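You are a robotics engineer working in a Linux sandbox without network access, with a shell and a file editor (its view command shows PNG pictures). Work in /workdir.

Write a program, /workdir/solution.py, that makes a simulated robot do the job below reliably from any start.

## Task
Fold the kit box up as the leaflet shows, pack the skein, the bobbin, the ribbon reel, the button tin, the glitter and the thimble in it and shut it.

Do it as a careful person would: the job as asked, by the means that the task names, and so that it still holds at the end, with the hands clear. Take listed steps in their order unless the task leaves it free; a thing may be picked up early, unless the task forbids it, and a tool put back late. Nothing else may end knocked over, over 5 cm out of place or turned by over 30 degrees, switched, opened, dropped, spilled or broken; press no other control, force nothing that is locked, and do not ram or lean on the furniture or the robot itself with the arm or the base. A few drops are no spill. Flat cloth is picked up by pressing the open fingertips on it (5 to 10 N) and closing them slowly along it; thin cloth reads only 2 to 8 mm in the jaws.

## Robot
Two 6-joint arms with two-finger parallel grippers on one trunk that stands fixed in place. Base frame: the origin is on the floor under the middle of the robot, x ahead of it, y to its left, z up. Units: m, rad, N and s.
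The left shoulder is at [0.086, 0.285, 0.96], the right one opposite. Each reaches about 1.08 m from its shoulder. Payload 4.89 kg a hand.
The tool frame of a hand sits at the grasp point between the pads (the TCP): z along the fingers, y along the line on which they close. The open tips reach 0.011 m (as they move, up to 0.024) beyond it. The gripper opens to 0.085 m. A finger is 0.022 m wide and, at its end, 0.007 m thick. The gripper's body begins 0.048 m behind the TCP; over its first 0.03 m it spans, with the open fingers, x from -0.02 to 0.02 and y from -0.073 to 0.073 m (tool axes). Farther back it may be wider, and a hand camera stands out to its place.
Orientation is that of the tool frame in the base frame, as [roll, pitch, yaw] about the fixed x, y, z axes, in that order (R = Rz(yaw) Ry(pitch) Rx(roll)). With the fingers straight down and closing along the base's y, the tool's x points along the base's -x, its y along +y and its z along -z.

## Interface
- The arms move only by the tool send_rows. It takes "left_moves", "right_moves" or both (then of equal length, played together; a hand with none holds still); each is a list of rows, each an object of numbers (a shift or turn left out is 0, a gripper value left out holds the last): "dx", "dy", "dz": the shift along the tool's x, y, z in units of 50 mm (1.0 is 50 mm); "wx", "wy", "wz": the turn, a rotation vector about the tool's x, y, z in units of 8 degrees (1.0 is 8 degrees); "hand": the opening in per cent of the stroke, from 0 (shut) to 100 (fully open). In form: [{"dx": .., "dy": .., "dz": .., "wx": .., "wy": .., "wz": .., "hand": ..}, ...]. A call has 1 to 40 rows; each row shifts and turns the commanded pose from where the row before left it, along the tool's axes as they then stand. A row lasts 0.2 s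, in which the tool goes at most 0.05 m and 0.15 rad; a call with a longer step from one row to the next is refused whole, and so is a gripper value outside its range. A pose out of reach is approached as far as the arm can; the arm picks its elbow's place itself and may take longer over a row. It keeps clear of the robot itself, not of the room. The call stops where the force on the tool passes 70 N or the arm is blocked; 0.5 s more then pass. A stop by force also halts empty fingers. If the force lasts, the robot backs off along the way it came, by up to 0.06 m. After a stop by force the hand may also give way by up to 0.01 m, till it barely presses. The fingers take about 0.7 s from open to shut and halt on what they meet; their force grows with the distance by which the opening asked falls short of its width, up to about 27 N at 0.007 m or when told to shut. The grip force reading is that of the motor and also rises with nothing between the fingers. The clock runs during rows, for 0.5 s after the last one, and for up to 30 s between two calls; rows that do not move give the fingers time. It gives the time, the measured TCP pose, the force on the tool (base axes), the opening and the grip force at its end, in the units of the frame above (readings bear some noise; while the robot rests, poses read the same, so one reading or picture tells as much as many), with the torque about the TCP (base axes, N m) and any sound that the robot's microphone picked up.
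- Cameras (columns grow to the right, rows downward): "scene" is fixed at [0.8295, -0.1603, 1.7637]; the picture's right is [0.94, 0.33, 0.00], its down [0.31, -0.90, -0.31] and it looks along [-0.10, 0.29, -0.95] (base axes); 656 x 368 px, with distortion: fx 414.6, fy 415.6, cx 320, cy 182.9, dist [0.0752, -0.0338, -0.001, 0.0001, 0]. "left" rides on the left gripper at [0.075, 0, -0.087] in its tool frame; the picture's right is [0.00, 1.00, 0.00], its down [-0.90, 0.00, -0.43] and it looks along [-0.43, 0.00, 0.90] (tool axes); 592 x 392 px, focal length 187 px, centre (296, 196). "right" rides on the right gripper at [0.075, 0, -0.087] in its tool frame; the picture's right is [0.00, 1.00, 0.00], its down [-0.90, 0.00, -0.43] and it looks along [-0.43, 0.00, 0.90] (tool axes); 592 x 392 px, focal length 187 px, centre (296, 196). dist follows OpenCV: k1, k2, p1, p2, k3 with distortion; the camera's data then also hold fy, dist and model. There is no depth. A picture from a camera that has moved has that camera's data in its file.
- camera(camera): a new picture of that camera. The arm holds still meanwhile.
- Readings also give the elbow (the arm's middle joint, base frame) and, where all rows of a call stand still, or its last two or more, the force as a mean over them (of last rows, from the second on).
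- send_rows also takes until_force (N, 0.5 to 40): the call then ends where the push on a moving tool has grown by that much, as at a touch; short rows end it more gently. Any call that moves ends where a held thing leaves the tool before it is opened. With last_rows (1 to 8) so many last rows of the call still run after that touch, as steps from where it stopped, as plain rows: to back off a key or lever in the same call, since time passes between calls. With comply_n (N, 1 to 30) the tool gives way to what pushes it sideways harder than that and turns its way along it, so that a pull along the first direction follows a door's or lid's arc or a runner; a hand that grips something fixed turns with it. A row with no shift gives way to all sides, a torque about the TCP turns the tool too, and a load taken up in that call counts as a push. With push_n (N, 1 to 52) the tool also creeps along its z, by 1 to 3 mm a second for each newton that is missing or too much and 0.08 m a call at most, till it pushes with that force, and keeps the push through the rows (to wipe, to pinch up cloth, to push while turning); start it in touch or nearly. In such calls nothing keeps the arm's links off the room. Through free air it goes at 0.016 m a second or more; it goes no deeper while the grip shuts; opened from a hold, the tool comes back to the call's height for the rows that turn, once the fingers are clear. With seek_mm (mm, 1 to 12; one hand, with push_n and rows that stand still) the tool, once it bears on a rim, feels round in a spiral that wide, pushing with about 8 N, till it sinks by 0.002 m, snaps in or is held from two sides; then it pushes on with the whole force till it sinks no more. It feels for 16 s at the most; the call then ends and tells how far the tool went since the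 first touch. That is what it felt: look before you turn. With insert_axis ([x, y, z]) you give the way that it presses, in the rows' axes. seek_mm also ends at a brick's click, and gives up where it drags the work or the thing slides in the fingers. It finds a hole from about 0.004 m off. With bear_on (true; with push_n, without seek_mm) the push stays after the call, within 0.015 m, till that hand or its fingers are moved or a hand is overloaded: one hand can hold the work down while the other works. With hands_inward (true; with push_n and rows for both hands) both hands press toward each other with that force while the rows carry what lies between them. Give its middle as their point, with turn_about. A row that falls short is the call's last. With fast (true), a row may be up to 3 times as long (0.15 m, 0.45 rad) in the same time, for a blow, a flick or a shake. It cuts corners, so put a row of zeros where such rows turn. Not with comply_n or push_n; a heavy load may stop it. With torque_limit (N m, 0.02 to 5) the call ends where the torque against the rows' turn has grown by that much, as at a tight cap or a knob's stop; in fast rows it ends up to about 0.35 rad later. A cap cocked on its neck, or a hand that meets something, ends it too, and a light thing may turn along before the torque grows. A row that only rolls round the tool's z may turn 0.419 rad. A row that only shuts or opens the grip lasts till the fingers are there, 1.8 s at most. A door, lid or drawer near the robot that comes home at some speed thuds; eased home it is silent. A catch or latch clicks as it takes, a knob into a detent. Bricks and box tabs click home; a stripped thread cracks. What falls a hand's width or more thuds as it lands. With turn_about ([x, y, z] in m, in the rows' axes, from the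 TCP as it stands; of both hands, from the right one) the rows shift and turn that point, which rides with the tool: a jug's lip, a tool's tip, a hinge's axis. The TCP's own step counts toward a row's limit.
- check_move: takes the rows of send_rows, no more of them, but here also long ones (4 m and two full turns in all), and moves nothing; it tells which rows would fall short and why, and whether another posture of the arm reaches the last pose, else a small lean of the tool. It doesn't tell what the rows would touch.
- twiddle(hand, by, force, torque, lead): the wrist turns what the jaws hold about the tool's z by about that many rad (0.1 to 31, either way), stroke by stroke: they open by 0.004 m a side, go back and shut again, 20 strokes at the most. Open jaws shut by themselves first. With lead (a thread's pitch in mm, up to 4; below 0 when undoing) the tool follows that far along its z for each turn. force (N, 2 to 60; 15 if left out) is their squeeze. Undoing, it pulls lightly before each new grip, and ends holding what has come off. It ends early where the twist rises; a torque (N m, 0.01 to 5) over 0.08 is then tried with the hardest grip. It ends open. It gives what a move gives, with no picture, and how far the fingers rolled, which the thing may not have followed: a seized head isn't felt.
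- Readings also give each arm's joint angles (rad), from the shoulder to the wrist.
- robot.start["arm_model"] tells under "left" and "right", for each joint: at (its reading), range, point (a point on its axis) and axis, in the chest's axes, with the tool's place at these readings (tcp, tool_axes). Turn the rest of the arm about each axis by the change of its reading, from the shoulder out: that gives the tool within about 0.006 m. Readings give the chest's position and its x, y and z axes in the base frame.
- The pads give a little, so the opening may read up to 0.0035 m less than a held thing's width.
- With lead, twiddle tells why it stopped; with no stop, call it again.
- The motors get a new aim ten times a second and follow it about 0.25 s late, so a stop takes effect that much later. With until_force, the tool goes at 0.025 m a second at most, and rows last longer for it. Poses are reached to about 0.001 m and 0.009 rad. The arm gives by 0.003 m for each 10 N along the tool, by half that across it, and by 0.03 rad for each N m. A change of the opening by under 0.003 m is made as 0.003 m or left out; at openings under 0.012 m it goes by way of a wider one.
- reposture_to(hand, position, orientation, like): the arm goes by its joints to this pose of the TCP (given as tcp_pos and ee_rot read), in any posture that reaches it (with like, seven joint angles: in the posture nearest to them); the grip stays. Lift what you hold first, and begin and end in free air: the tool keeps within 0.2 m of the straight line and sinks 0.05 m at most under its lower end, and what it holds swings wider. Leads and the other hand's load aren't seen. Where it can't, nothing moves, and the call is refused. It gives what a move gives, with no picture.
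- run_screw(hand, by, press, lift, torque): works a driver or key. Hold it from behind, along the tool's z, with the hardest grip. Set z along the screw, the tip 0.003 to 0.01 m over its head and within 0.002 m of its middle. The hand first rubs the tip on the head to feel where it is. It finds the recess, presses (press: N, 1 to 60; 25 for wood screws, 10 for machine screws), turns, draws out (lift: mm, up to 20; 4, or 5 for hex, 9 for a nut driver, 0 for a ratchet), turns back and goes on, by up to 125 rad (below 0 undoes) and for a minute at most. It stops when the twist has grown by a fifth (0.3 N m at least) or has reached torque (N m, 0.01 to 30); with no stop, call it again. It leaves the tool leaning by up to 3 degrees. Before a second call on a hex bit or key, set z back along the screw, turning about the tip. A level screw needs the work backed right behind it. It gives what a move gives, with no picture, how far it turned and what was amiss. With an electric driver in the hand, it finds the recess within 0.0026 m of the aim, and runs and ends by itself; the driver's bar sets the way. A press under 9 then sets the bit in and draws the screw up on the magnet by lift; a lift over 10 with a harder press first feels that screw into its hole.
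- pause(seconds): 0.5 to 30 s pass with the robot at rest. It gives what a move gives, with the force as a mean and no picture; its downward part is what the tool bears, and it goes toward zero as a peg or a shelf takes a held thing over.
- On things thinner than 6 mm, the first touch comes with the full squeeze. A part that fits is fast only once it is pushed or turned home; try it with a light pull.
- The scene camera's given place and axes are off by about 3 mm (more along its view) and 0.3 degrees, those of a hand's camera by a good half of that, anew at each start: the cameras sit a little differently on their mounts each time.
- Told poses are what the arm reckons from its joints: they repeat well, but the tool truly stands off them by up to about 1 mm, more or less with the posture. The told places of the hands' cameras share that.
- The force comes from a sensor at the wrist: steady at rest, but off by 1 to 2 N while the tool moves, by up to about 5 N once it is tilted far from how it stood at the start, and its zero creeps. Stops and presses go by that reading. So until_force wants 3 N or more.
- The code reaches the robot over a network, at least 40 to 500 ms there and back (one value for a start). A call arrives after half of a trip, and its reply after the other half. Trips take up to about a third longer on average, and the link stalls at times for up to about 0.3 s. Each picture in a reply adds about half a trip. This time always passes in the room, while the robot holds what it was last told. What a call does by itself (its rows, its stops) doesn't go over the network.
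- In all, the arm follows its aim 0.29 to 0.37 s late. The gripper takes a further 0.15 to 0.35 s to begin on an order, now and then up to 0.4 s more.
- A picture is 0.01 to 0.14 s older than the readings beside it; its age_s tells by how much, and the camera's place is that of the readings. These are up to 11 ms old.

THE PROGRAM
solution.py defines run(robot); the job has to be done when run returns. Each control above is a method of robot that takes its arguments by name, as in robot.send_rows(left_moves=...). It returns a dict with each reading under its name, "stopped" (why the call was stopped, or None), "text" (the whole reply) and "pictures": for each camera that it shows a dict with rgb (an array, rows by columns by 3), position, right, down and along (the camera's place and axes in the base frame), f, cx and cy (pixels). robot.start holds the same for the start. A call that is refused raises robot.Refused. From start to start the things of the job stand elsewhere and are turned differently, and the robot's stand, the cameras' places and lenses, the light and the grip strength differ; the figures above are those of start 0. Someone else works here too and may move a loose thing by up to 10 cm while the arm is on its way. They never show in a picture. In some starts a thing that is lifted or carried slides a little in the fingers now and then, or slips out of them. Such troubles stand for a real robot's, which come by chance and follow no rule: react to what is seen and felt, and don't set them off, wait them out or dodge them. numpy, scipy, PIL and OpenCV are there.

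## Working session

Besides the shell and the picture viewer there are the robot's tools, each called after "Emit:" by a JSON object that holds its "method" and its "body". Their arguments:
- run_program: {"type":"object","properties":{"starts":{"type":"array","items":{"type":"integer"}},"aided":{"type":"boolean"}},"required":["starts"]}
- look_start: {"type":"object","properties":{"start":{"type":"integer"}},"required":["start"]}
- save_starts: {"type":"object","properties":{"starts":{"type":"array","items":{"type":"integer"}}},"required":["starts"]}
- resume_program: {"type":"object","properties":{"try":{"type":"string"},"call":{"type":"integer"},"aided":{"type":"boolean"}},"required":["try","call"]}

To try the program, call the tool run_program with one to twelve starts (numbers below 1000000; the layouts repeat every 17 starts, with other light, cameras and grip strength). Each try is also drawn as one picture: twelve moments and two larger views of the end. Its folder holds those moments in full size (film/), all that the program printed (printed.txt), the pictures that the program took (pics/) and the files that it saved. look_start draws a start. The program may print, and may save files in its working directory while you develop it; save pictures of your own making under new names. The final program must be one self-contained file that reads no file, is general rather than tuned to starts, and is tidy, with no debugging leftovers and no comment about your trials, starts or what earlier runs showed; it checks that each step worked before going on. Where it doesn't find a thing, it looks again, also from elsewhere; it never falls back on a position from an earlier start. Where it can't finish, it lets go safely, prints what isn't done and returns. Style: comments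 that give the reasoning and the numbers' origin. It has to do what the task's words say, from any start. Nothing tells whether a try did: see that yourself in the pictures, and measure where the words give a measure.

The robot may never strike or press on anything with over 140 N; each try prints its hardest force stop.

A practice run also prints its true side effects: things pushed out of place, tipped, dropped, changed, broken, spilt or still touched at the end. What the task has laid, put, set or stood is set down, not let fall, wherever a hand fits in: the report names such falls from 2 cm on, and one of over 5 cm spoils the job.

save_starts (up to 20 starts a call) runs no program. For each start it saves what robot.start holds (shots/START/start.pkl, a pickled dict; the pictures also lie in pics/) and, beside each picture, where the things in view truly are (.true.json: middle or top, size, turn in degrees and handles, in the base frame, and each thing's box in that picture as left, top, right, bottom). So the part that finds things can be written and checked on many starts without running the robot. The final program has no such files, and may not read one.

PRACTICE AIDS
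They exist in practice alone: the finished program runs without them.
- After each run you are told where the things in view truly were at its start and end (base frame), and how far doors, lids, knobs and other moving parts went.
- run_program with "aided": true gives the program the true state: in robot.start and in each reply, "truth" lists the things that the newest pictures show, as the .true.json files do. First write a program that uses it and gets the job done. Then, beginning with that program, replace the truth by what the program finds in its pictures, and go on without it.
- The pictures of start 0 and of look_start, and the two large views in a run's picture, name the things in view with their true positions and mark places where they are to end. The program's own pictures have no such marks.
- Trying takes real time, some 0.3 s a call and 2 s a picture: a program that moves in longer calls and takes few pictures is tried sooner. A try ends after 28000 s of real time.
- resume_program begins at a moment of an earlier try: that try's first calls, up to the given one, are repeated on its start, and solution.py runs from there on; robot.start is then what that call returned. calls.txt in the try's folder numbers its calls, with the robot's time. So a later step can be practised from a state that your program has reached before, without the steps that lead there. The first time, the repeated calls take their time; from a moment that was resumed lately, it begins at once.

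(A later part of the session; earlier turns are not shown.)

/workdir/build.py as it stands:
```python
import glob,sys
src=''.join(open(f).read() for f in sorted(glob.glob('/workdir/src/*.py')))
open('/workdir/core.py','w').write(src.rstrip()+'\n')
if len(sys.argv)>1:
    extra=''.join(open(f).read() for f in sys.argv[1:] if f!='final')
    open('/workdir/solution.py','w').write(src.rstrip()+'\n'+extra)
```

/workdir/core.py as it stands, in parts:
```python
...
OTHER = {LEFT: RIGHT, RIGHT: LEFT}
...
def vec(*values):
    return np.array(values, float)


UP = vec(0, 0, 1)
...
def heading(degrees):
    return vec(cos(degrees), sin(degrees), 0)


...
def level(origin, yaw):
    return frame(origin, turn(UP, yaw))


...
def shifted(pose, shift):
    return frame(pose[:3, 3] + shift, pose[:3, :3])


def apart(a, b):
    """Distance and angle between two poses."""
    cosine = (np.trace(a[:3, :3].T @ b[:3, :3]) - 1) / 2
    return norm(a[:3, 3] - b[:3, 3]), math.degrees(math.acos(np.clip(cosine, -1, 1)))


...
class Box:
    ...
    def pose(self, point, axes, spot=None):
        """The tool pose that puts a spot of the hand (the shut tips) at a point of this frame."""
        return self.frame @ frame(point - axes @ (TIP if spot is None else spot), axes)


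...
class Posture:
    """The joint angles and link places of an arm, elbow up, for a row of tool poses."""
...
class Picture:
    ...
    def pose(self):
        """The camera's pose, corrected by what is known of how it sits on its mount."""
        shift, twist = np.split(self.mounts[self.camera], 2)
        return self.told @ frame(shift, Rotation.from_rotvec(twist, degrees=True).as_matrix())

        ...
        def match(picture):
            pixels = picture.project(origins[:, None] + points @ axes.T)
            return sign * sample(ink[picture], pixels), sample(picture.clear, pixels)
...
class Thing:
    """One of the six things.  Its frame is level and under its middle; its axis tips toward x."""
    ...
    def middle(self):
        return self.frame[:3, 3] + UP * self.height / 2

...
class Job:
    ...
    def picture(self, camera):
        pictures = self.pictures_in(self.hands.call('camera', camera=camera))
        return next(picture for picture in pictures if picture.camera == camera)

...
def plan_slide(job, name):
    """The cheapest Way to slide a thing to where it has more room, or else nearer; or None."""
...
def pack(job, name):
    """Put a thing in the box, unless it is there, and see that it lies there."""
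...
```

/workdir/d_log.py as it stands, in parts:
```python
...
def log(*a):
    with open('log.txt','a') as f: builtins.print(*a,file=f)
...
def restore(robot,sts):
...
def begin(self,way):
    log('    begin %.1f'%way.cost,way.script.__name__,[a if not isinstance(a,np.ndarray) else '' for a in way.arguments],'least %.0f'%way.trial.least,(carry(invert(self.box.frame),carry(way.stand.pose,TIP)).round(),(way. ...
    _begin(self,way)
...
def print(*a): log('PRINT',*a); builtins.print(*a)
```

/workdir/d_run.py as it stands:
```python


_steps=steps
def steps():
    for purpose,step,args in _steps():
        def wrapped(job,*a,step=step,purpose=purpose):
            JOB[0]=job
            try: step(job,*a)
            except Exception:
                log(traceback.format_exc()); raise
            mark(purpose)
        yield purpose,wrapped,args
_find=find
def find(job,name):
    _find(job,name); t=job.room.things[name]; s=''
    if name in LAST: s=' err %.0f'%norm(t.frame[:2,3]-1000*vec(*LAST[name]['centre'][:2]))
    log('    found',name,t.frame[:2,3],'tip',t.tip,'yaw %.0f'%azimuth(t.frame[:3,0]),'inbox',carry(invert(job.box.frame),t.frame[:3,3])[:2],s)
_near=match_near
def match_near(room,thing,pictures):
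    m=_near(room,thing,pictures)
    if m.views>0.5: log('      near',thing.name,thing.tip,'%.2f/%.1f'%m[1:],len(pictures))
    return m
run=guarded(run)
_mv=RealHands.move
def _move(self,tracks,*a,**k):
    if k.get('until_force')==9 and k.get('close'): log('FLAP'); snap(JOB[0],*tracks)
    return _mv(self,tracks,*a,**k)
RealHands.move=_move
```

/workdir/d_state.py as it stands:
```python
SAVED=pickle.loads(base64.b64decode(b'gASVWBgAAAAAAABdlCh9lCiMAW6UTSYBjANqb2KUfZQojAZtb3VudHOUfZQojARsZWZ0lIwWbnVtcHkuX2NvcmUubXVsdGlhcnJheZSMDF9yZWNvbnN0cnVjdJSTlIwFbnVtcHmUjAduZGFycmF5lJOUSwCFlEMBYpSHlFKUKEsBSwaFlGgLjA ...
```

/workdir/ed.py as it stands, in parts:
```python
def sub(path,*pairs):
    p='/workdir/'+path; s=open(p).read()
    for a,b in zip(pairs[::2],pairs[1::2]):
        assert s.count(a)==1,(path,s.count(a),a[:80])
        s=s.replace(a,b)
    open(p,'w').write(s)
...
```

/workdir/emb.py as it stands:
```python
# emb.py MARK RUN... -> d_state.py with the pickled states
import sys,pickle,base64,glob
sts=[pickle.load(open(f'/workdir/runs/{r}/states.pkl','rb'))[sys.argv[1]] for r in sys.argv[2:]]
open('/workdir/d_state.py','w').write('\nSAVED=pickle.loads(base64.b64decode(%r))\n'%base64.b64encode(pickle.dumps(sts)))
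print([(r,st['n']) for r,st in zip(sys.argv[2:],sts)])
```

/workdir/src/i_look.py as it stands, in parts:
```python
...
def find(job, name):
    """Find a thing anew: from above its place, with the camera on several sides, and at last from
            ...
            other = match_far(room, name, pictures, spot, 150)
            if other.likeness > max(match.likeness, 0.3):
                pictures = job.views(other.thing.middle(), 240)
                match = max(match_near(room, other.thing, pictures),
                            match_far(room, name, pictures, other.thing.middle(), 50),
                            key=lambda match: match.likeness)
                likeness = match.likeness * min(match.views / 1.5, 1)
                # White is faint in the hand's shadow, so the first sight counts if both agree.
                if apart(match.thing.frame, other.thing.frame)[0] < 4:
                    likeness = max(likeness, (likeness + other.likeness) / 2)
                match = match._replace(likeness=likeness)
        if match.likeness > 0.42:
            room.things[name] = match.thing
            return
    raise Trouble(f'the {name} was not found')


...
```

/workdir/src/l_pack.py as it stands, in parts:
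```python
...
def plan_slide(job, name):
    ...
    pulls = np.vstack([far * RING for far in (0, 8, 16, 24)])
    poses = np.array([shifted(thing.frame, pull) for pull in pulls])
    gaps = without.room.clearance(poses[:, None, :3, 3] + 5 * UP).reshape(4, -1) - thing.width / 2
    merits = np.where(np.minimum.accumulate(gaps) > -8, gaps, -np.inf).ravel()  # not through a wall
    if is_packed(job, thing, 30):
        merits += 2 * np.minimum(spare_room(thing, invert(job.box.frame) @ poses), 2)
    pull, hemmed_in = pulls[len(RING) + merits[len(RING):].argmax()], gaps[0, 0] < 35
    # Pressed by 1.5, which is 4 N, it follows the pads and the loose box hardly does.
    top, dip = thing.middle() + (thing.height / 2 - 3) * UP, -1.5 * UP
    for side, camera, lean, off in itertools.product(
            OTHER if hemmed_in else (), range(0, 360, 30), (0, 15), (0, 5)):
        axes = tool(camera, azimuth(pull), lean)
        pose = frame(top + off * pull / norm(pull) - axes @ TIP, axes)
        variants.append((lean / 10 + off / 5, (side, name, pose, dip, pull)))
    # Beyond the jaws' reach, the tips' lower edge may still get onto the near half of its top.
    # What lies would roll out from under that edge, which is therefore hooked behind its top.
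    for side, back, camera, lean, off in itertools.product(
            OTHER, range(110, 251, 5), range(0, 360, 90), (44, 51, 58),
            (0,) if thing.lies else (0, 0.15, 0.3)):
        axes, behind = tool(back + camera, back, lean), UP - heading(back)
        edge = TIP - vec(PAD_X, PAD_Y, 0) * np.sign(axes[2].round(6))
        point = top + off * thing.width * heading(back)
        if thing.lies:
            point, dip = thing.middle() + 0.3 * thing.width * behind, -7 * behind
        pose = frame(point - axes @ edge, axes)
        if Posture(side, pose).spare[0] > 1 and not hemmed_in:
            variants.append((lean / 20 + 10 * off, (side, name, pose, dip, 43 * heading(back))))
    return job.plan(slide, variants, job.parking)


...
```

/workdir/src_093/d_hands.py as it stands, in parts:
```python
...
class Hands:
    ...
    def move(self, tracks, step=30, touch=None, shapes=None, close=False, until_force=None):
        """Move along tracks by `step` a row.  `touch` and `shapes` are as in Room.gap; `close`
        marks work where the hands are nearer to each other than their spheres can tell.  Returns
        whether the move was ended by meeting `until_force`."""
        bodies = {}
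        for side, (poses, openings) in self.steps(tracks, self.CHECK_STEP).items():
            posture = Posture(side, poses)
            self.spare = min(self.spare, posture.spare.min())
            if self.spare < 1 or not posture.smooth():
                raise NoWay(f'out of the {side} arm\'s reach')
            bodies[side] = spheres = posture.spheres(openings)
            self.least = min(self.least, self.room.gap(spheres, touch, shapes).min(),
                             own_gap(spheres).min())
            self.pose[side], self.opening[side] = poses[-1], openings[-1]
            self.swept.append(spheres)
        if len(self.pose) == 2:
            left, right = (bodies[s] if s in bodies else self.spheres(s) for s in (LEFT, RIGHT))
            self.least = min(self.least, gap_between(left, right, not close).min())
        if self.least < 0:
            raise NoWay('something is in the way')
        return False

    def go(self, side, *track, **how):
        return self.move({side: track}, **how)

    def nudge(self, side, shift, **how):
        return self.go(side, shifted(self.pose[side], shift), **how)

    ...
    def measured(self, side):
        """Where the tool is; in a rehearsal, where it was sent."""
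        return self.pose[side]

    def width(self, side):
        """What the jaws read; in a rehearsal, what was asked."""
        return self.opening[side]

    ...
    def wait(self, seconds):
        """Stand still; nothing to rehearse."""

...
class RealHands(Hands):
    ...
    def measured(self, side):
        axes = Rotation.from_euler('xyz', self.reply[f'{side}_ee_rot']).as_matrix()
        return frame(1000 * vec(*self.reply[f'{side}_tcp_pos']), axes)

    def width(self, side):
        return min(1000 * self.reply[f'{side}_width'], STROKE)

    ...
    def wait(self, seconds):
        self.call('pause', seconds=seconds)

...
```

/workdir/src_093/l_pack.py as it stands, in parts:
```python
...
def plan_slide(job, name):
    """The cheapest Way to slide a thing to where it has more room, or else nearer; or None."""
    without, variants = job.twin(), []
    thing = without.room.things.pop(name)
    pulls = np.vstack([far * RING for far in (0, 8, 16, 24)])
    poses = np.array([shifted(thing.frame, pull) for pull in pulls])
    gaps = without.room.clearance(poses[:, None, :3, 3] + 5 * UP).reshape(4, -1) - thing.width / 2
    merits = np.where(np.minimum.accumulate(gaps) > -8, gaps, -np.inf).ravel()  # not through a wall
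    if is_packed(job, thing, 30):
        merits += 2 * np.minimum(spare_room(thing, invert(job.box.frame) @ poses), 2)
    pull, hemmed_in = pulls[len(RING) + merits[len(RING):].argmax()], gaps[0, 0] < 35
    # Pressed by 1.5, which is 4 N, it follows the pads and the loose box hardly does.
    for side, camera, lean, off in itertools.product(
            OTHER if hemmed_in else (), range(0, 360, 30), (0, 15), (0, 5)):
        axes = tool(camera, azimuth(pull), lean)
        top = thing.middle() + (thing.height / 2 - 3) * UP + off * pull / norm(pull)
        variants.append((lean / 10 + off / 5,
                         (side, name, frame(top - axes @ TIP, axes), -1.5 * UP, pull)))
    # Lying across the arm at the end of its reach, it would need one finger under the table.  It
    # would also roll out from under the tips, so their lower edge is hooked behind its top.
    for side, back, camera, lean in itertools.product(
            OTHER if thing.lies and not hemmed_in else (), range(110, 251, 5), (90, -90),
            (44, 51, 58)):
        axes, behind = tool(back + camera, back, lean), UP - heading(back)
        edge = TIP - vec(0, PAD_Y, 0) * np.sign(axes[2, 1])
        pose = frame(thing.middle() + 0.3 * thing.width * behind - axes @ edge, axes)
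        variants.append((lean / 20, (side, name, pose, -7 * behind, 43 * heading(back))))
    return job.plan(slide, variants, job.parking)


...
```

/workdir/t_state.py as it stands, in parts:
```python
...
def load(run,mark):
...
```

```bash
cd /workdir; cat > e.py <<'E'
from ed import *
sub('src/i_look.py', "                if apart(match.thing.frame, other.thing.frame)[0] < 4:\n",
 """                if (match.thing.tip == other.thing.tip
                        and apart(match.thing.frame, other.thing.frame)[0] < 4):
""")
sub('src/d_hands.py', "self.spare = min(self.spare, posture.spare.min())", "self.spare = min(self.spare, posture.spare[1:].min())")
E
python e.py; awk 'length>100' src/*.py; sed -n 1,200p d_log.py | grep -n "def restore" -A22; cat > d_x.py <<'E'

@guarded
def run(robot):
    job=restore(robot,SAVED); h=job.hands
    for s in OTHER: h.pose[s]=h.measured(s); h.opening[s]=h.width(s)
    name='ribbon reel'
    job.room.things[name]=Thing(name,level(vec(1112.5,170.3,job.room.top),0),0)
    for dip in (3,3,4.5):
        way=plan_slide(job,name); job.begin(way); side,_,pose,_,pull=way.arguments
        log('TEST',dip,pose[:3,3],pose[:3,:3].round(2))
        h.go(side,shifted(pose,20*UP)); h.go(side,pose,step=4,until_force=3)
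        h.nudge(side,-dip*UP,step=4); h.wait(0.5)
        for i in range(3): h.nudge(side,pull/10,step=4)
        job.picture(side)
        h.nudge(side,60*UP); find(job,name)
E
python - <<'E'
import pickle,base64
st=pickle.load(open('/workdir/runs/094_start97/states.pkl','rb'))['bobbin']; print(st['n'])
E
grep -n "^30[0-5]" runs/094_start97/calls.txt | cut -c1-100
```

```text
52:def restore(robot,sts):
53-    extra='left_tcp_pos' not in robot.start
54-    class R:
55-        Refused=robot.Refused
56-        start=robot.pause(seconds=0.5) if extra else robot.start
57-        def __getattr__(s,k): return getattr(robot,k)
58-    j=Job(R()); st=min(sts,key=lambda st:sum(sum(apart(st['pose'][s],j.hands.pose[s])) for s in OTHER)); JOB[0]=j; j.__dict__.update(st['job']); j.room.__dict__.update(st['room']); NCALL[0]=st['n']+extra
59-    o,y,a=st['room']['box']; j.room.box=Box(o,y); j.room.box.angle=a
60-    j.room.things={}
61-    for n,d in st['room']['things'].items(): t=Thing.__new__(Thing); t.__dict__.update(d); t.lies=0<t.tip<180; j.room.things[n]=t
62-    j.hands.pose,j.hands.opening,j.hands.zero=st['pose'],st['opening'],st['zero']
63-    return j
64-def guarded(f):
65-    def run(robot):
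66-        try: f(robot)
67-        except Exception:
68-            log(traceback.format_exc()); builtins.print(traceback.format_exc()[-500:])
69-        pickle.dump(REC,open('rec.pkl','wb'))
70-    return run
71-
72-NAMES=list(SIZES)
73-def est_line(b):
74-    return f"est@{b.origin.round(1)} {b.yaw:.1f} "+' '.join(f"{short(n)}={a:.0f}" for n,a in b.angle.items() if abs(a)>1)
294
300:300 586.2 s camera
301:301 589.0 s send_rows
302:302 589.0 s camera
303:303 593.4 s send_rows
304:304 593.5 s camera
305:305 594.9 s send_rows
```

```bash
cd /workdir; python emb.py "pack the bobbin" 093_start97; python build.py d_log.py d_run.py d_state.py d_x.py
```

```text
[('093_start97', 294)]
```

Emit:
{"method": "resume_program", "body": {"try": "094_start97", "call": 303, "aided": true}}

```text
start 97: the program ran to its end; ended at 660 s after 48 calls; force stops 0; side effects: none; picture: runs/096_start97/film.png
truly, at the start (base frame, m): kit box middle [0.639, 0.273, 0.741], turned 97.0 degrees; skein middle [0.944, 0.317, 0.756], turned 153.0 degrees; kit box inside top [0.637, 0.273, 0.743], turned 97.0 degrees; bobbin middle [1.065, 0.251, 0.753], turned -111.0 degrees; ribbon reel middle [1.036, 0.171, 0.749], turned 72.0 degrees; button tin middle [0.778, 0.1, 0.75], turned -179.0 degrees; glitter middle [0.946, 0.144, 0.752], turned -22.0 degrees; thimble middle [0.848, 0.173, 0.751], turned -30.0 degrees; kit box right side middle [0.625, 0.389, 0.741], turned to 0.0 degrees (shut 90.0, open 0.0); leaflet middle [0.747, 0.59, 0.873], turned 11.0 degrees; kit box right back ear middle [0.514, 0.376, 0.741], turned to 0.0 degrees (shut 90.0, open 0.0); kit box right front ear middle [0.737, 0.402, 0.741], turned to -0.0 degrees (shut 90.0, open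 0.0); kit box left back ear middle [0.542, 0.143, 0.741], turned to 0.0 degrees (shut 90.0, open 0.0); kit box back wall middle [0.527, 0.26, 0.741], turned to -0.0 degrees (shut 90.0, open 0.0); kit box front wall middle [0.75, 0.286, 0.741], turned to -0.0 degrees (shut 90.0, open 0.0); kit box left side middle [0.653, 0.156, 0.741], turned to 0.0 degrees (shut 90.0, open 0.0)
truly, at the end (base frame, m): kit box middle [0.588, 0.227, 0.741], turned 88.0 degrees; skein middle [0.586, 0.259, 0.759], turned 88.0 degrees; kit box inside top [0.587, 0.227, 0.743], turned 88.0 degrees; bobbin middle [0.639, 0.264, 0.756], turned -112.0 degrees; ribbon reel middle [1.077, 0.18, 0.749], turned 71.0 degrees; button tin middle [0.778, 0.1, 0.75], turned -179.0 degrees; glitter middle [0.946, 0.144, 0.752], turned -22.0 degrees; thimble middle [0.848, 0.173, 0.751], turned -30.0 degrees; kit box wall top middle [0.672, 0.224, 0.792], turned to 93.3 degrees (shut 90.0, open 0.0); kit box front wall middle [0.675, 0.224, 0.767], turned to 89.5 degrees (shut 90.0, open 0.0); kit box left lid wing middle [0.398, 0.145, 0.834], turned to 90.0 degrees (shut 90.0, open 0.0); kit box inner wall middle [0.668, 0.225, 0.767], turned to 85.9 degrees (shut 90.0, open 0.0); kit box lid flap middle [0.33, 0.234, 0.882], turned to 69.7 degrees (shut 90.0, open 0.0); kit box left side middle [0.586, 0.135, 0.767], turned to 90.0 degrees (shut 90.0, open 0.0); kit box left back ear middle [0.504, 0.166, 0.767], turned to 90.9 degrees (shut 90.0, open 0.0); kit box lid middle [0.392, 0.233, 0.816], turned to -0.4 degrees (shut 90.0, open 0.0)
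truly, parts that move: kit box right side turns from 90 (shut) to 0 (open) degrees: 0 at the start, 0 to 90 on the way, 90 at the end; kit box right back ear turns from 90 (shut) to 0 (open) degrees: 0 at the start, 0 to 92.3 on the way, 92.3 at the end; kit box right front ear turns from 90 (shut) to 0 (open) degrees: -0 at the start, -0 to -0 on the way, -0 at the end; kit box left back ear turns from 90 (shut) to 0 (open) degrees: 0 at the start, 0 to 90.9 on the way, 90.9 at the end; kit box back wall turns from 90 (shut) to 0 (open) degrees: -0 at the start, -0 to 34.4 on the way, 34.4 at the end; kit box front wall turns from 90 (shut) to 0 (open) degrees: -0 at the start, -0 to 89.5 on the way, 89.5 at the end; kit box left side turns from 90 (shut) to 0 (open) degrees: 0 at the start, 0 to 90 on the way, 90 at the end; kit box wall top turns from 90 (shut) to 0 (open) degrees: 93.3 at the start, 93.3 to 93.3 on the way, 93.3 at the end
```

```bash
cd /workdir; grep -v "near\|off l\|look_from" runs/096_start97/log.txt | sed "s/\['head.*//" | cut -c1-130 | grep -v "pic left" | head -70
```

```text
    begin 4.2 slide ['left', 'ribbon reel', '', '', ''] least 52 
295 t595 L[480.9 -30.9  82.5] F[4. 1. 0.] w0.0  
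TEST 3 [1092.4  175.7  777.1] [[-0.3 -0.6  0.8]
 [-1.   0.2 -0.2]
 [-0.  -0.8 -0.6]]
296 t596 L[523.  -42.   42.6] F[-0.  0.  0.] w0.0  
297 t598 L[523.  -42.2  23. ] F[-0. -0.  1.] w0.0  
298 t599 L[523.  -42.1  22.8] F[-1. -0.  5.] w0.0  
299 t600 l[523.1 -42.1  22.8] F[-1. -0.  4.] w0.0  
300 t601 L[519.9 -41.2  22.6] F[ 2. -0.  4.] w0.0  
301 t602 L[515.2 -40.   22.8] F[ 2. -1.  4.] w0.0  
302 t603 L[510.7 -39.1  22.8] F[ 2. -1.  5.] w0.0  
    TRUE skein [586. 259. 759.] inbox [-3.7 32.  18.8] yaw 88.0 tilt 0
    TRUE bobbin [639. 264. 756.] inbox [49.1 38.5 15.8] yaw -112.0 tilt 0
    TRUE ribbon reel [1102.  173.  749.] inbox [514.5 -39.3   8.8] yaw 71.0 tilt 0
    TRUE button tin [778. 100. 750.] inbox [ 192.7 -121.5    9.8] yaw -179.0 tilt 0
    TRUE glitter [946. 144. 752.] inbox [359.4 -72.7  11.8] yaw -22.0 tilt 0
    TRUE thimble [848. 173. 751.] inbox [260.6 -46.5  10.8] yaw -30.0 tilt 0
304 t604 L[510.1 -38.5  79.9] F[-0. -0.  0.] w0.0  
305 t606 L[456.6 -28.5 130.5] F[-1. -1.  1.] w84.8  
307 t612 L[450.5 -29.2 122.8] F[ 0. -0.  0.] w84.8  
309 t615 L[450.6 -26.4 123.3] F[-1.  0. -0.] w84.8  
    found ribbon reel [1099.   173.4] tip 0 yaw 0 inbox [511.5 -38.9]  err 3
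    begin 2.7 slide ['left', 'ribbon reel', '', '', ''] least 55 
311 t619 L[477.2 -20.9  82.6] F[ 1.  0. -1.] w0.0  
TEST 3 [1086.9  180.4  777.1] [[-0.5 -0.6  0.7]
 [-0.9  0.3 -0.4]
 [ 0.  -0.8 -0.6]]
312 t620 L[514.7 -41.7  43.6] F[-1.  0.  0.] w0.0  
313 t621 L[515.3 -42.2  23.2] F[-0.  0.  0.] w0.0  
314 t622 L[515.4 -42.3  22.9] F[-1.  0.  5.] w0.0  
315 t623 l[515.4 -42.3  22.9] F[-1.  0.  4.] w0.0  
316 t624 L[511.7 -40.5  22.9] F[ 2. -1.  6.] w0.0  
317 t626 L[508.3 -38.8  22.9] F[ 1. -1.  4.] w0.0  
318 t627 L[503.8 -36.3  22.8] F[ 1. -1.  4.] w0.0  
    TRUE ribbon reel [1090.  179.  749.] inbox [502.4 -33.6   8.8] yaw 70.0 tilt 0
320 t628 L[503.4 -35.2  79.2] F[ 0.  0. -0.] w0.0  
321 t630 L[442.2 -25.6 130.6] F[-1. -0.  0.] w85.0  
323 t635 L[439.1 -22.6 123. ] F[ 0. -0.  1.] w85.0  
325 t638 L[438.4 -19.8 122.5] F[-0.  0. -0.] w85.0  
    found ribbon reel [1087.5  180.7] tip 0 yaw 0 inbox [499.8 -32. ]  err 3
    begin 2.3 slide ['left', 'ribbon reel', '', '', ''] least 46 
327 t642 L[463.7 -33.8  84.2] F[1. 1. 0.] w0.0  
TEST 4.5 [1078.7  180.7  781.1] [[-0.7  0.   0.7]
 [ 0.   1.  -0. ]
 [-0.7 -0.  -0.7]]
328 t643 L[506.8 -32.7  44.4] F[-0. -0.  0.] w0.0  
329 t645 L[506.7 -32.9  25.9] F[ 1. -0.  1.] w0.0 STOP stopped in row 5 (left hand): the force on the tool changed by as much as w
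330 t646 L[506.7 -33.   25.7] F[-2.  0.  7.] w0.0  
331 t647 l[506.7 -33.   25.7] F[-2.  0.  8.] w0.0  
332 t648 L[503.8 -32.9  25.9] F[ 3. -0.  5.] w0.0  
333 t649 L[499.7 -32.7  26. ] F[ 3. -1.  6.] w0.0  
334 t650 L[495.2 -33.1  25.9] F[ 3. -0.  6.] w0.0  
    TRUE ribbon reel [1078.  180.  749.] inbox [490.3 -33.    8.8] yaw 71.0 tilt 0
336 t652 L[493.9 -32.8  81.3] F[ 0.  0. -0.] w0.0  
337 t653 L[430.6 -19.5 130. ] F[-1. -1. -1.] w85.0  
339 t657 L[425.3 -21.7 122.1] F[-0.  0.  1.] w85.0  
341 t660 L[425.2 -19.1 122.5] F[ 0. -0.  0.] w85.0  
    found ribbon reel [1076.   180.7] tip 0 yaw 0 inbox [488.3 -32.3]  err 2
```

```bash
cd /workdir; cat > e.py <<'E'
from ed import *
sub('src/l_pack.py',
"""    top, dip = thing.middle() + (thing.height / 2 - 3) * UP, -1.5 * UP
""","""    top = thing.middle() + (thing.height / 2 - 3) * UP
""",
"(side, name, pose, dip, pull)))", "(side, name, pose, -1.5 * UP, pull)))",
"""    # Beyond the jaws' reach, the tips' lower edge may still get onto the near half of its top.
    # What lies would roll out from under that edge, which is therefore hooked behind its top.
    for side, back, camera, lean, off in itertools.product(
            OTHER, range(110, 251, 5), range(0, 360, 90), (44, 51, 58),
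""",
"""    # Beyond the jaws' reach, the tips' lower edge may still get onto the near half of its top; the
    # stretched arm gives twice as much.  What lies would roll out from under that edge, which is
    # therefore hooked behind its top.
    for side, back, camera, lean, off in itertools.product(
            () if hemmed_in else OTHER, range(110, 251, 5), range(0, 360, 90), (44, 51, 58),
""",
"        point = top + off * thing.width * heading(back)\n",
"        point, dip = top + off * thing.width * heading(back), -4 * UP\n",
"        if Posture(side, pose).spare[0] > 1 and not hemmed_in:\n",
"        if Posture(side, pose).spare[0] > 1:\n")
E
python e.py; awk 'length>100' src/*.py; sed -n '/^def plan_slide/,/^def plan_pack/p' src/l_pack.py; cat > d_x.py <<'E'

@guarded
def run(robot):
    job=restore(robot,SAVED); h=job.hands
    for s in OTHER: h.pose[s]=h.measured(s); h.opening[s]=h.width(s)
    name='ribbon reel'
    job.room.things[name]=Thing(name,level(vec(1112.5,170.3,job.room.top),0),0)
    pack(job,name)
E
python build.py d_log.py d_run.py d_state.py d_x.py
```

```text
def plan_slide(job, name):
    """The cheapest Way to slide a thing to where it has more room, or else nearer; or None."""
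    without, variants = job.twin(), []
    thing = without.room.things.pop(name)
    pulls = np.vstack([far * RING for far in (0, 8, 16, 24)])
    poses = np.array([shifted(thing.frame, pull) for pull in pulls])
    gaps = without.room.clearance(poses[:, None, :3, 3] + 5 * UP).reshape(4, -1) - thing.width / 2
    merits = np.where(np.minimum.accumulate(gaps) > -8, gaps, -np.inf).ravel()  # not through a wall
    if is_packed(job, thing, 30):
        merits += 2 * np.minimum(spare_room(thing, invert(job.box.frame) @ poses), 2)
    pull, hemmed_in = pulls[len(RING) + merits[len(RING):].argmax()], gaps[0, 0] < 35
    # Pressed by 1.5, which is 4 N, it follows the pads and the loose box hardly does.
    top = thing.middle() + (thing.height / 2 - 3) * UP
    for side, camera, lean, off in itertools.product(
            OTHER if hemmed_in else (), range(0, 360, 30), (0, 15), (0, 5)):
        axes = tool(camera, azimuth(pull), lean)
        pose = frame(top + off * pull / norm(pull) - axes @ TIP, axes)
        variants.append((lean / 10 + off / 5, (side, name, pose, -1.5 * UP, pull)))
    # Beyond the jaws' reach, the tips' lower edge may still get onto the near half of its top; the
    # stretched arm gives twice as much.  What lies would roll out from under that edge, which is
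    # therefore hooked behind its top.
    for side, back, camera, lean, off in itertools.product(
            () if hemmed_in else OTHER, range(110, 251, 5), range(0, 360, 90), (44, 51, 58),
            (0,) if thing.lies else (0, 0.15, 0.3)):
        axes, behind = tool(back + camera, back, lean), UP - heading(back)
        edge = TIP - vec(PAD_X, PAD_Y, 0) * np.sign(axes[2].round(6))
        point, dip = top + off * thing.width * heading(back), -4 * UP
        if thing.lies:
            point, dip = thing.middle() + 0.3 * thing.width * behind, -7 * behind
        pose = frame(point - axes @ edge, axes)
        if Posture(side, pose).spare[0] > 1:
            variants.append((lean / 20 + 10 * off, (side, name, pose, dip, 43 * heading(back))))
    return job.plan(slide, variants, job.parking)


def plan_pack(job, name):
```

Emit:
{"method": "resume_program", "body": {"try": "094_start97", "call": 303, "aided": true}}

```text
start 97: the program ran to its end; ended at 646 s after 29 calls; force stops 0; side effects: none; picture: runs/097_start97/film.png
truly, at the start (base frame, m): kit box middle [0.639, 0.273, 0.741], turned 97.0 degrees; skein middle [0.944, 0.317, 0.756], turned 153.0 degrees; kit box inside top [0.637, 0.273, 0.743], turned 97.0 degrees; bobbin middle [1.065, 0.251, 0.753], turned -111.0 degrees; ribbon reel middle [1.036, 0.171, 0.749], turned 72.0 degrees; button tin middle [0.778, 0.1, 0.75], turned -179.0 degrees; glitter middle [0.946, 0.144, 0.752], turned -22.0 degrees; thimble middle [0.848, 0.173, 0.751], turned -30.0 degrees; kit box right side middle [0.625, 0.389, 0.741], turned to 0.0 degrees (shut 90.0, open 0.0); leaflet middle [0.747, 0.59, 0.873], turned 11.0 degrees; kit box right back ear middle [0.514, 0.376, 0.741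], turned to 0.0 degrees (shut 90.0, open 0.0); kit box right front ear middle [0.737, 0.402, 0.741], turned to -0.0 degrees (shut 90.0, open 0.0); kit box left back ear middle [0.542, 0.143, 0.741], turned to 0.0 degrees (shut 90.0, open 0.0); kit box back wall middle [0.527, 0.26, 0.741], turned to -0.0 degrees (shut 90.0, open 0.0); kit box front wall middle [0.75, 0.286, 0.741], turned to -0.0 degrees (shut 90.0, open 0.0); kit box left side middle [0.653, 0.156, 0.741], turned to 0.0 degrees (shut 90.0, open 0.0)
truly, at the end (base frame, m): kit box middle [0.588, 0.227, 0.741], turned 88.0 degrees; skein middle [0.586, 0.259, 0.759], turned 88.0 degrees; kit box inside top [0.587, 0.227, 0.743], turned 88.0 degrees; bobbin middle [0.639, 0.263, 0.756], turned -112.0 degrees; ribbon reel middle [0.58, 0.172, 0.752], turned 11.0 degrees; button tin middle [0.778, 0.1, 0.75], turned -179.0 degrees; glitter middle [0.946, 0.144, 0.752], turned -22.0 degrees; thimble middle [0.848, 0.173, 0.751], turned -30.0 degrees; kit box left side middle [0.586, 0.135, 0.767], turned to 90.0 degrees (shut 90.0, open 0.0); kit box wall top middle [0.672, 0.224, 0.792], turned to 93.3 degrees (shut 90.0, open 0.0); kit box left back ear middle [0.504, 0.166, 0.767], turned to 90.9 degrees (shut 90.0, open 0.0); kit box inner wall middle [0.668, 0.224, 0.767], turned to 85.9 degrees (shut 90.0, open 0.0); kit box front wall middle [0.675, 0.224, 0.767], turned to 89.5 degrees (shut 90.0, open 0.0); kit box back wall middle [0.481, 0.23, 0.756], turned to 34.4 degrees (shut 90.0, open 0.0); kit box left lid wing middle [0.398, 0.145, 0.834], turned to 90.0 degrees (shut 90.0, open 0.0); kit box right back ear middle [0.508, 0.292, 0.767], turned to 92.3 degrees (shut 90.0, open 0.0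)
truly, parts that move: kit box right side turns from 90 (shut) to 0 (open) degrees: 0 at the start, 0 to 90 on the way, 90 at the end; kit box right back ear turns from 90 (shut) to 0 (open) degrees: 0 at the start, 0 to 92.3 on the way, 92.3 at the end; kit box right front ear turns from 90 (shut) to 0 (open) degrees: -0 at the start, -0 to -0 on the way, -0 at the end; kit box left back ear turns from 90 (shut) to 0 (open) degrees: 0 at the start, 0 to 90.9 on the way, 90.9 at the end; kit box back wall turns from 90 (shut) to 0 (open) degrees: -0 at the start, -0 to 34.4 on the way, 34.4 at the end; kit box front wall turns from 90 (shut) to 0 (open) degrees: -0 at the start, -0 to 89.5 on the way, 89.5 at the end; kit box left side turns from 90 (shut) to 0 (open) degrees: 0 at the start, 0 to 90 on the way, 90 at the end; kit box left lid wing turns from 90 (shut) to 0 (open) degrees: 90 at the start, 90 to 90 on the way, 90 at the end
```

```bash
cd /workdir; grep -v "near\|off l\|look_from" runs/097_start97/log.txt | sed "s/\['head.*//" | cut -c1-130 | grep -v "pic left" | head -50
```

```text
    begin 4.3 slide ['left', 'ribbon reel', '', '', ''] least 47 
295 t595 L[480.9 -30.9  82.5] F[4. 2. 0.] w0.0  
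    TRUE skein [586. 259. 759.] inbox [-3.7 32.  18.8] yaw 88.0 tilt 0
    TRUE bobbin [639. 264. 756.] inbox [49.1 38.5 15.8] yaw -112.0 tilt 0
    TRUE ribbon reel [1113.  170.  749.] inbox [525.6 -42.    8.8] yaw 71.0 tilt 0
    TRUE button tin [778. 100. 750.] inbox [ 192.7 -121.5    9.8] yaw -179.0 tilt 0
    TRUE glitter [946. 144. 752.] inbox [359.4 -72.7  11.8] yaw -22.0 tilt 0
    TRUE thimble [848. 173. 751.] inbox [260.6 -46.5  10.8] yaw -30.0 tilt 0
    begin 4.3 slide ['left', 'ribbon reel', '', '', ''] least 47 
297 t597 L[522.7 -42.   42.7] F[ 1. -0. -0.] w0.0  
298 t598 L[522.9 -42.1  22.9] F[ 1. -0.  0.] w0.0  
299 t602 L[481.7 -31.8  21.7] F[-1. -2.  5.] w0.0  
300 t603 L[481.  -31.7  77.6] F[ 0. -1. -0.] w0.0  
301 t604 L[413.7 -19.1 129.5] F[-1. -2.  0.] w84.8  
    TRUE ribbon reel [1089.  177.  749.] inbox [501.4 -35.6   8.8] yaw 72.0 tilt 0
303 t610 L[439.4 -24.2 122.7] F[-0.  0. -0.] w84.8  
305 t613 L[439.9 -22.  122.2] F[-0.  0. -0.] w84.8  
    found ribbon reel [1087.7  177.2] tip 0 yaw 0 inbox [500.1 -35.5]  err 1
    begin 3.3 fetch ['left', 'ribbon reel', '', ''] least 21 
307 t620 L[458.3 -13.   63.1] F[ 1.  0. -1.] w72.0  
    begin 3.3 fetch ['left', 'ribbon reel', '', ''] least 21 
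309 t621 L[459.1 -12.8  62.7] F[-0. -0. -0.] w72.0  
310 t622 L[479.3 -24.5  39.1] F[ 0. -0.  0.] w72.0  
311 t624 L[505.1 -38.1   8.9] F[-0. -0.  0.] w72.0  
312 t626 L[505.  -38.1   9. ] F[0. 0. 0.] w45.6 g4  
313 t627 L[505.  -38.    9.1] F[-0.  0.  0.] w44.9 g14  
315   pic right true@[-0.8  0. ] -0.4 tilt0 rs=90 rbe=91 fw=90 wt=93 iw=86 flap=70 rw=90
    locate 2 0.7 ['250/320'] est@[588.6 228.1 740.2] -1.6 rs=90 rfe=90 rbe=91 ls=90 lfe=90 lbe=93 fw=90 wt=90 iw=90 bw=33 lid=1 fl
    begin 1.1 deliver ['left', ''] least 20 
316 t636 L[ -6.3 -58.6  48.9] F[-3. -2. -1.] w44.9 g14  
    TRUE ribbon reel [581. 173. 789.] inbox [ -6.  -55.3  48.8] yaw 11.0 tilt 0
    locate 1 0.8 ['87/95'] est@[587.4 227.5 740.2] -1.3 rs=90 rfe=90 rbe=91 ls=90 lfe=90 lbe=93 fw=90 wt=90 iw=90 bw=33 lid=1 flap
318 t637 L[ -6.1 -59.1  48.3] F[-3. -2. -1.] w44.9 g14  
319 t639 L[ -5.7 -59.3  11.9] F[-3. -2. -0.] w45.1 g14 STOP stopped in row 8 (left hand): the force on the tool changed by as much
320 t641 L[ -5.7 -59.3  11.8] F[-3. -2. -1.] w54.0  
321 t643 L[ -6.6 -34.4  86.6] F[-3. -2. -2.] w54.0  
322 t646 L[ -5.7 -53.8 152.7] F[-3. -1.  1.] w85.0  
    TRUE ribbon reel [580. 172. 752.] inbox [ -6.1 -55.7  11.8] yaw 11.0 tilt 0
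    found ribbon reel [580.2 172.7] tip 0 yaw -61 inbox [ -6. -55.]  err 1
```

```bash
cd /workdir; python build.py final; wc -l solution.py; python -m pyflakes solution.py 2>/dev/null; grep -n "truth\|open(\|pickle\|log(" solution.py | grep -v "np.log" | head; cp -r src src_098; cp solution.py solution_098.py
```

```text
2885 solution.py
```

Emit:
{"method": "run_program", "body": {"starts": [106,107,108,109,110,111,112,113,114,115,116,117]}}

```text
start 106: the program ran to its end; ended at 883 s after 461 calls; force stops 0; side effects: none; picture: runs/098_start106/film.png
truly, at the start (base frame, m): kit box middle [0.645, 0.358, 0.741], turned 86.0 degrees; skein middle [1.033, 0.342, 0.756], turned 78.0 degrees; kit box inside top [0.644, 0.358, 0.743], turned 86.0 degrees; bobbin middle [1.056, 0.167, 0.753], turned 118.0 degrees; ribbon reel middle [1.073, 0.248, 0.749], turned 145.0 degrees; button tin middle [0.944, 0.434, 0.75], turned -89.0 degrees; glitter middle [0.924, 0.313, 0.752], turned 124.0 degrees; thimble middle [0.986, 0.2, 0.751], turned -18.0 degrees; kit box right back ear middle [0.543, 0.483, 0.741], turned to 0.0 degrees (shut 90.0, open 0.0); kit box right side middle [0.654, 0.475, 0.741], turned to 0.0 degrees (shut 90.0, open 0.0); kit box back wall middle [0.534, 0.366, 0.741], turned to -0.0 degrees (shut 90.0, open 0.0); kit box right lid wing middle [0.432, 0.481, 0.741], turned to 0.0 degrees (shut 90.0, open 0.0); leaflet middle [0.783, 0.642, 0.873], turned 4.0 degrees; kit box lid middle [0.427, 0.374, 0.741], turned to 0.0 degrees (shut 90.0, open 0.0); kit box right front ear middle [0.766, 0.466, 0.741], turned to -0.0 degrees (shut 90.0, open 0.0); kit box front wall middle [0.757, 0.349, 0.741], turned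 to -0.0 degrees (shut 90.0, open 0.0)
truly, at the end (base frame, m): kit box inside top [0.495, 0.302, 0.743], turned 132.0 degrees; kit box wall top middle [0.558, 0.359, 0.792], turned to 92.6 degrees (shut 90.0, open 0.0); kit box lid middle [0.491, 0.299, 0.791], turned to 93.3 degrees (shut 90.0, open 0.0); kit box inner wall middle [0.555, 0.357, 0.767], turned to 86.5 degrees (shut 90.0, open 0.0); kit box front wall middle [0.561, 0.361, 0.767], turned to 89.5 degrees (shut 90.0, open 0.0); kit box right side middle [0.435, 0.372, 0.767], turned to 89.8 degrees (shut 90.0, open 0.0); kit box left lid wing middle [0.551, 0.236, 0.771], turned to 89.5 degrees (shut 90.0, open 0.0); kit box left side middle [0.557, 0.235, 0.767], turned to 89.9 degrees (shut 90.0, open 0.0); kit box back wall middle [0.431, 0.245, 0.767], turned to 87.8 degrees (shut 90.0, open 0.0); leaflet middle [0.783, 0.642, 0.873], turned 4.0 degrees
truly, parts that move: kit box right back ear turns from 90 (shut) to 0 (open) degrees: 0 at the start, -74.5 to 161.6 on the way, 91.7 at the end; kit box right side turns from 90 (shut) to 0 (open) degrees: 0 at the start, 0 to 159.7 on the way, 89.8 at the end; kit box back wall turns from 90 (shut) to 0 (open) degrees: -0 at the start, -0.3 to 90.5 on the way, 87.8 at the end; kit box right lid wing turns from 90 (shut) to 0 (open) degrees: 0 at the start, 0 to 159.7 on the way, 92.5 at the end; kit box lid turns from 90 (shut) to 0 (open) degrees: 0 at the start, -0.6 to 93.3 on the way, 93.3 at the end; kit box right front ear turns from 90 (shut) to 0 (open) degrees: -0 at the start, -74.5 to 160.4 on the way, 89.6 at the end; kit box front wall turns from 90 (shut) to 0 (open) degrees: -0 at the start, -0.1 to 90.6 on the way, 89.5 at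 the end; kit box wall top turns from 90 (shut) to 0 (open) degrees: -0 at the start, -0 to 96.6 on the way, 92.6 at the end
The ribbon reel gave trouble: stopped in row 6 (left hand): the held thing left the tool
The box is folded, packed and shut.

start 107: the program ran to its end; ended at 930 s after 446 calls; force stops 1, the hardest at 70 N; side effects: none; picture: runs/098_start107/film.png
truly, at the start (base frame, m): kit box middle [0.651, -0.152, 0.741], turned 53.0 degrees; skein middle [0.952, -0.276, 0.756], turned -167.0 degrees; kit box inside top [0.649, -0.151, 0.743], turned 53.0 degrees; bobbin middle [0.868, -0.49, 0.753], turned 145.0 degrees; ribbon reel middle [0.824, -0.382, 0.749], turned -2.0 degrees; button tin middle [0.912, -0.537, 0.75], turned -153.0 degrees; glitter middle [0.934, -0.405, 0.752], turned -156.0 degrees; thimble middle [0.804, -0.539, 0.751], turned 51.0 degrees; kit box back wall middle [0.561, -0.085, 0.741], turned to -0.0 degrees (shut 90.0, open 0.0); kit box right back ear middle [0.632, 0.009, 0.741], turned to 0.0 degrees (shut 90.0, open 0.0); kit box lid middle [0.476, -0.02, 0.741], turned to 0.0 degrees (shut 90.0, open 0.0); kit box right lid wing middle [0.537, 0.067, 0.741], turned to 0.0 degrees (shut 90.0, open 0.0); kit box left front ear middle [0.67, -0.313, 0.741], turned to -0.0 degrees (shut 90.0, open 0.0); kit box left side middle [0.58, -0.246, 0.741], turned to 0.0 degrees (shut 90.0, open 0.0); kit box left back ear middle [0.491, -0.178, 0.741], turned to 0.0 degrees (shut 90.0, open 0.0); kit box right side middle [0.721, -0.058, 0.741], turned to 0.0 degrees (shut 90.0, open 0.0)
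truly, at the end (base frame, m): kit box middle [0.583, -0.081, 0.741], turned 77.0 degrees; skein middle [0.797, -0.201, 0.756], turned -166.0 degrees; kit box inside top [0.581, -0.08, 0.743], turned 77.0 degrees; bobbin middle [0.868, -0.49, 0.753], turned 145.0 degrees; ribbon reel middle [0.824, -0.382, 0.749], turned -2.0 degrees; button tin middle [0.912, -0.537, 0.75], turned -153.0 degrees; glitter middle [0.934, -0.405, 0.752], turned -156.0 degrees; thimble middle [0.804, -0.539, 0.751], turned 51.0 degrees; kit box right lid wing middle [0.417, 0.048, 0.83], turned to 90.0 degrees (shut 90.0, open 0.0); kit box lid flap middle [0.325, -0.019, 0.874], turned to 69.1 degrees (shut 90.0, open 0.0); kit box lid middle [0.389, -0.035, 0.811], turned to -1.3 degrees (shut 90.0, open 0.0); kit box right back ear middle [0.517, -0.001, 0.767], turned to 90.2 degrees (shut 90.0, open 0.0); kit box left lid wing middle [0.376, -0.121, 0.83], turned to 89.7 degrees (shut 90.0, open 0.0); kit box back wall middle [0.478, -0.056, 0.755], turned to 32.5 degrees (shut 90.0, open 0.0); kit box inner wall middle [0.679, -0.104, 0.802], turned to 35.8 degrees (shut 90.0, open 0.0); kit box wall top middle [0.699, -0.108, 0.783], turned to 57.1 degrees (shut 90.0, open 0.0)
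truly, parts that move: kit box back wall turns from 90 (shut) to 0 (open) degrees: -0 at the start, -0.1 to 86.3 on the way, 32.5 at the end; kit box right back ear turns from 90 (shut) to 0 (open) degrees: 0 at the start, -74.2 to 159.3 on the way, 90.2 at the end; kit box lid turns from 90 (shut) to 0 (open) degrees: 0 at the start, -1.3 to 2.1 on the way, -1.3 at the end; kit box right lid wing turns from 90 (shut) to 0 (open) degrees: 0 at the start, 0 to 155.7 on the way, 90 at the end; kit box left front ear turns from 90 (shut) to 0 (open) degrees: -0 at the start, -74.8 to 161.1 on the way, 90.7 at the end; kit box left side turns from 90 (shut) to 0 (open) degrees: 0 at the start, 0 to 159.8 on the way, 90.9 at the end; kit box left back ear turns from 90 (shut) to 0 (open) degrees: 0 at the start, -74.7 to 161.1 on the way, 91.6 at the end; kit box right side turns from 90 (shut) to 0 (open) degrees: 0 at the start, 0 to 159.6 on the way, 90.8 at the end
The right side is 81 degrees short
The front wall gave trouble: stopped in row 8 (right hand): the force on the tool passed its limit at 70 N (the readings are from after the stop)
The skein gave trouble: it met something on the way down
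The skein gave trouble: the box was not seen well enough
The skein gave trouble: the box was not seen well enough
The skein gave trouble: the box was not seen well enough
The skein gave trouble: the box was not seen well enough
The skein gave trouble: the box was not seen well enough
The skein gave trouble: the box was not seen well enough
The skein gave trouble: the box was not seen well enough
The skein gave trouble: the box was not seen well enough
The skein gave trouble: the box was not seen well enough
Stopped: the skein could not be packed.
Not done: pack the skein, pack the bobbin, pack the ribbon reel, pack the button tin, pack the glitter, pack the thimble, count the contents, shut the lid.

start 108: the program ran to its end; ended at 693 s after 311 calls; force stops 0; side effects: none; picture: runs/098_start108/film.png
truly, at the start (base frame, m): kit box middle [0.659, 0.279, 0.741], turned 79.0 degrees; skein middle [0.941, 0.251, 0.756], turned 96.0 degrees; kit box inside top [0.657, 0.28, 0.743], turned 79.0 degrees; bobbin middle [1.038, 0.133, 0.753], turned -95.0 degrees; ribbon reel middle [0.964, 0.362, 0.749], turned -119.0 degrees; button tin middle [0.842, 0.073, 0.75], turned 8.0 degrees; glitter middle [0.968, 0.151, 0.752], turned -113.0 degrees; thimble middle [0.864, 0.171, 0.751], turned 88.0 degrees; kit box right lid wing middle [0.461, 0.427, 0.741], turned to 0.0 degrees (shut 90.0, open 0.0); kit box lid middle [0.444, 0.321, 0.741], turned to 0.0 degrees (shut 90.0, open 0.0); kit box right back ear middle [0.572, 0.416, 0.741], turned to 0.0 degrees (shut 90.0, open 0.0); kit box lid flap middle [0.343, 0.341, 0.741], turned to 0.0 degrees (shut 90.0, open 0.0); kit box back wall middle [0.549, 0.301, 0.741], turned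 to -0.0 degrees (shut 90.0, open 0.0); leaflet middle [0.718, 0.532, 0.873], turned -4.0 degrees; kit box left lid wing middle [0.42, 0.217, 0.741], turned to 0.0 degrees (shut 90.0, open 0.0); kit box right side middle [0.681, 0.394, 0.741], turned to 0.0 degrees (shut 90.0, open 0.0)
truly, at the end (base frame, m): kit box middle [0.617, 0.15, 0.741], turned 89.0 degrees; skein middle [0.616, 0.182, 0.759], turned 89.0 degrees; kit box inside top [0.616, 0.15, 0.743], turned 89.0 degrees; bobbin middle [1.119, 0.175, 0.753], turned -93.0 degrees; ribbon reel middle [0.964, 0.362, 0.749], turned -119.0 degrees; button tin middle [0.842, 0.073, 0.75], turned 8.0 degrees; glitter middle [0.968, 0.151, 0.752], turned -113.0 degrees; thimble middle [0.864, 0.171, 0.751], turned 88.0 degrees; kit box left lid wing middle [0.429, 0.067, 0.836], turned to 88.6 degrees (shut 90.0, open 0.0); kit box lid flap middle [0.36, 0.155, 0.883], turned to 72.0 degrees (shut 90.0, open 0.0); kit box wall top middle [0.701, 0.149, 0.792], turned to 92.5 degrees (shut 90.0, open 0.0); kit box front wall middle [0.704, 0.149, 0.767], turned to 89.5 degrees (shut 90.0, open 0.0); kit box inner wall middle [0.697, 0.149, 0.767], turned to 86.7 degrees (shut 90.0, open 0.0); kit box lid middle [0.422, 0.154, 0.817], turned to -2.0 degrees (shut 90.0, open 0.0); kit box left back ear middle [0.535, 0.089, 0.767], turned to 94.1 degrees (shut 90.0, open 0.0); kit box left side middle [0.616, 0.059, 0.767], turned to 90.2 degrees (shut 90.0, open 0.0)
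truly, parts that move: kit box right lid wing turns from 90 (shut) to 0 (open) degrees: 0 at the start, 0 to 158.6 on the way, 92.5 at the end; kit box lid turns from 90 (shut) to 0 (open) degrees: 0 at the start, -3.4 to 0.6 on the way, -2 at the end; kit box right back ear turns from 90 (shut) to 0 (open) degrees: 0 at the start, -75.1 to 162 on the way, 93.2 at the end; kit box lid flap turns from 90 (shut) to 0 (open) degrees: 0 at the start, 0 to 125.3 on the way, 72 at the end; kit box back wall turns from 90 (shut) to 0 (open) degrees: -0 at the start, -0.2 to 36.1 on the way, 36.1 at the end; kit box left lid wing turns from 90 (shut) to 0 (open) degrees: 0 at the start, -0.1 to 157.1 on the way, 88.6 at the end; kit box right side turns from 90 (shut) to 0 (open) degrees: 0 at the start, 0 to 159.9 on the way, 90 at the end; kit box front wall turns from 90 (shut) to 0 (open) degrees: -0 at the start, -0.1 to 90.6 on the way, 89.5 at the end
The bobbin gave trouble: the left jaws hold nothing
The bobbin gave trouble: the arms have no way to do it
The bobbin gave trouble: the arms have no way to do it
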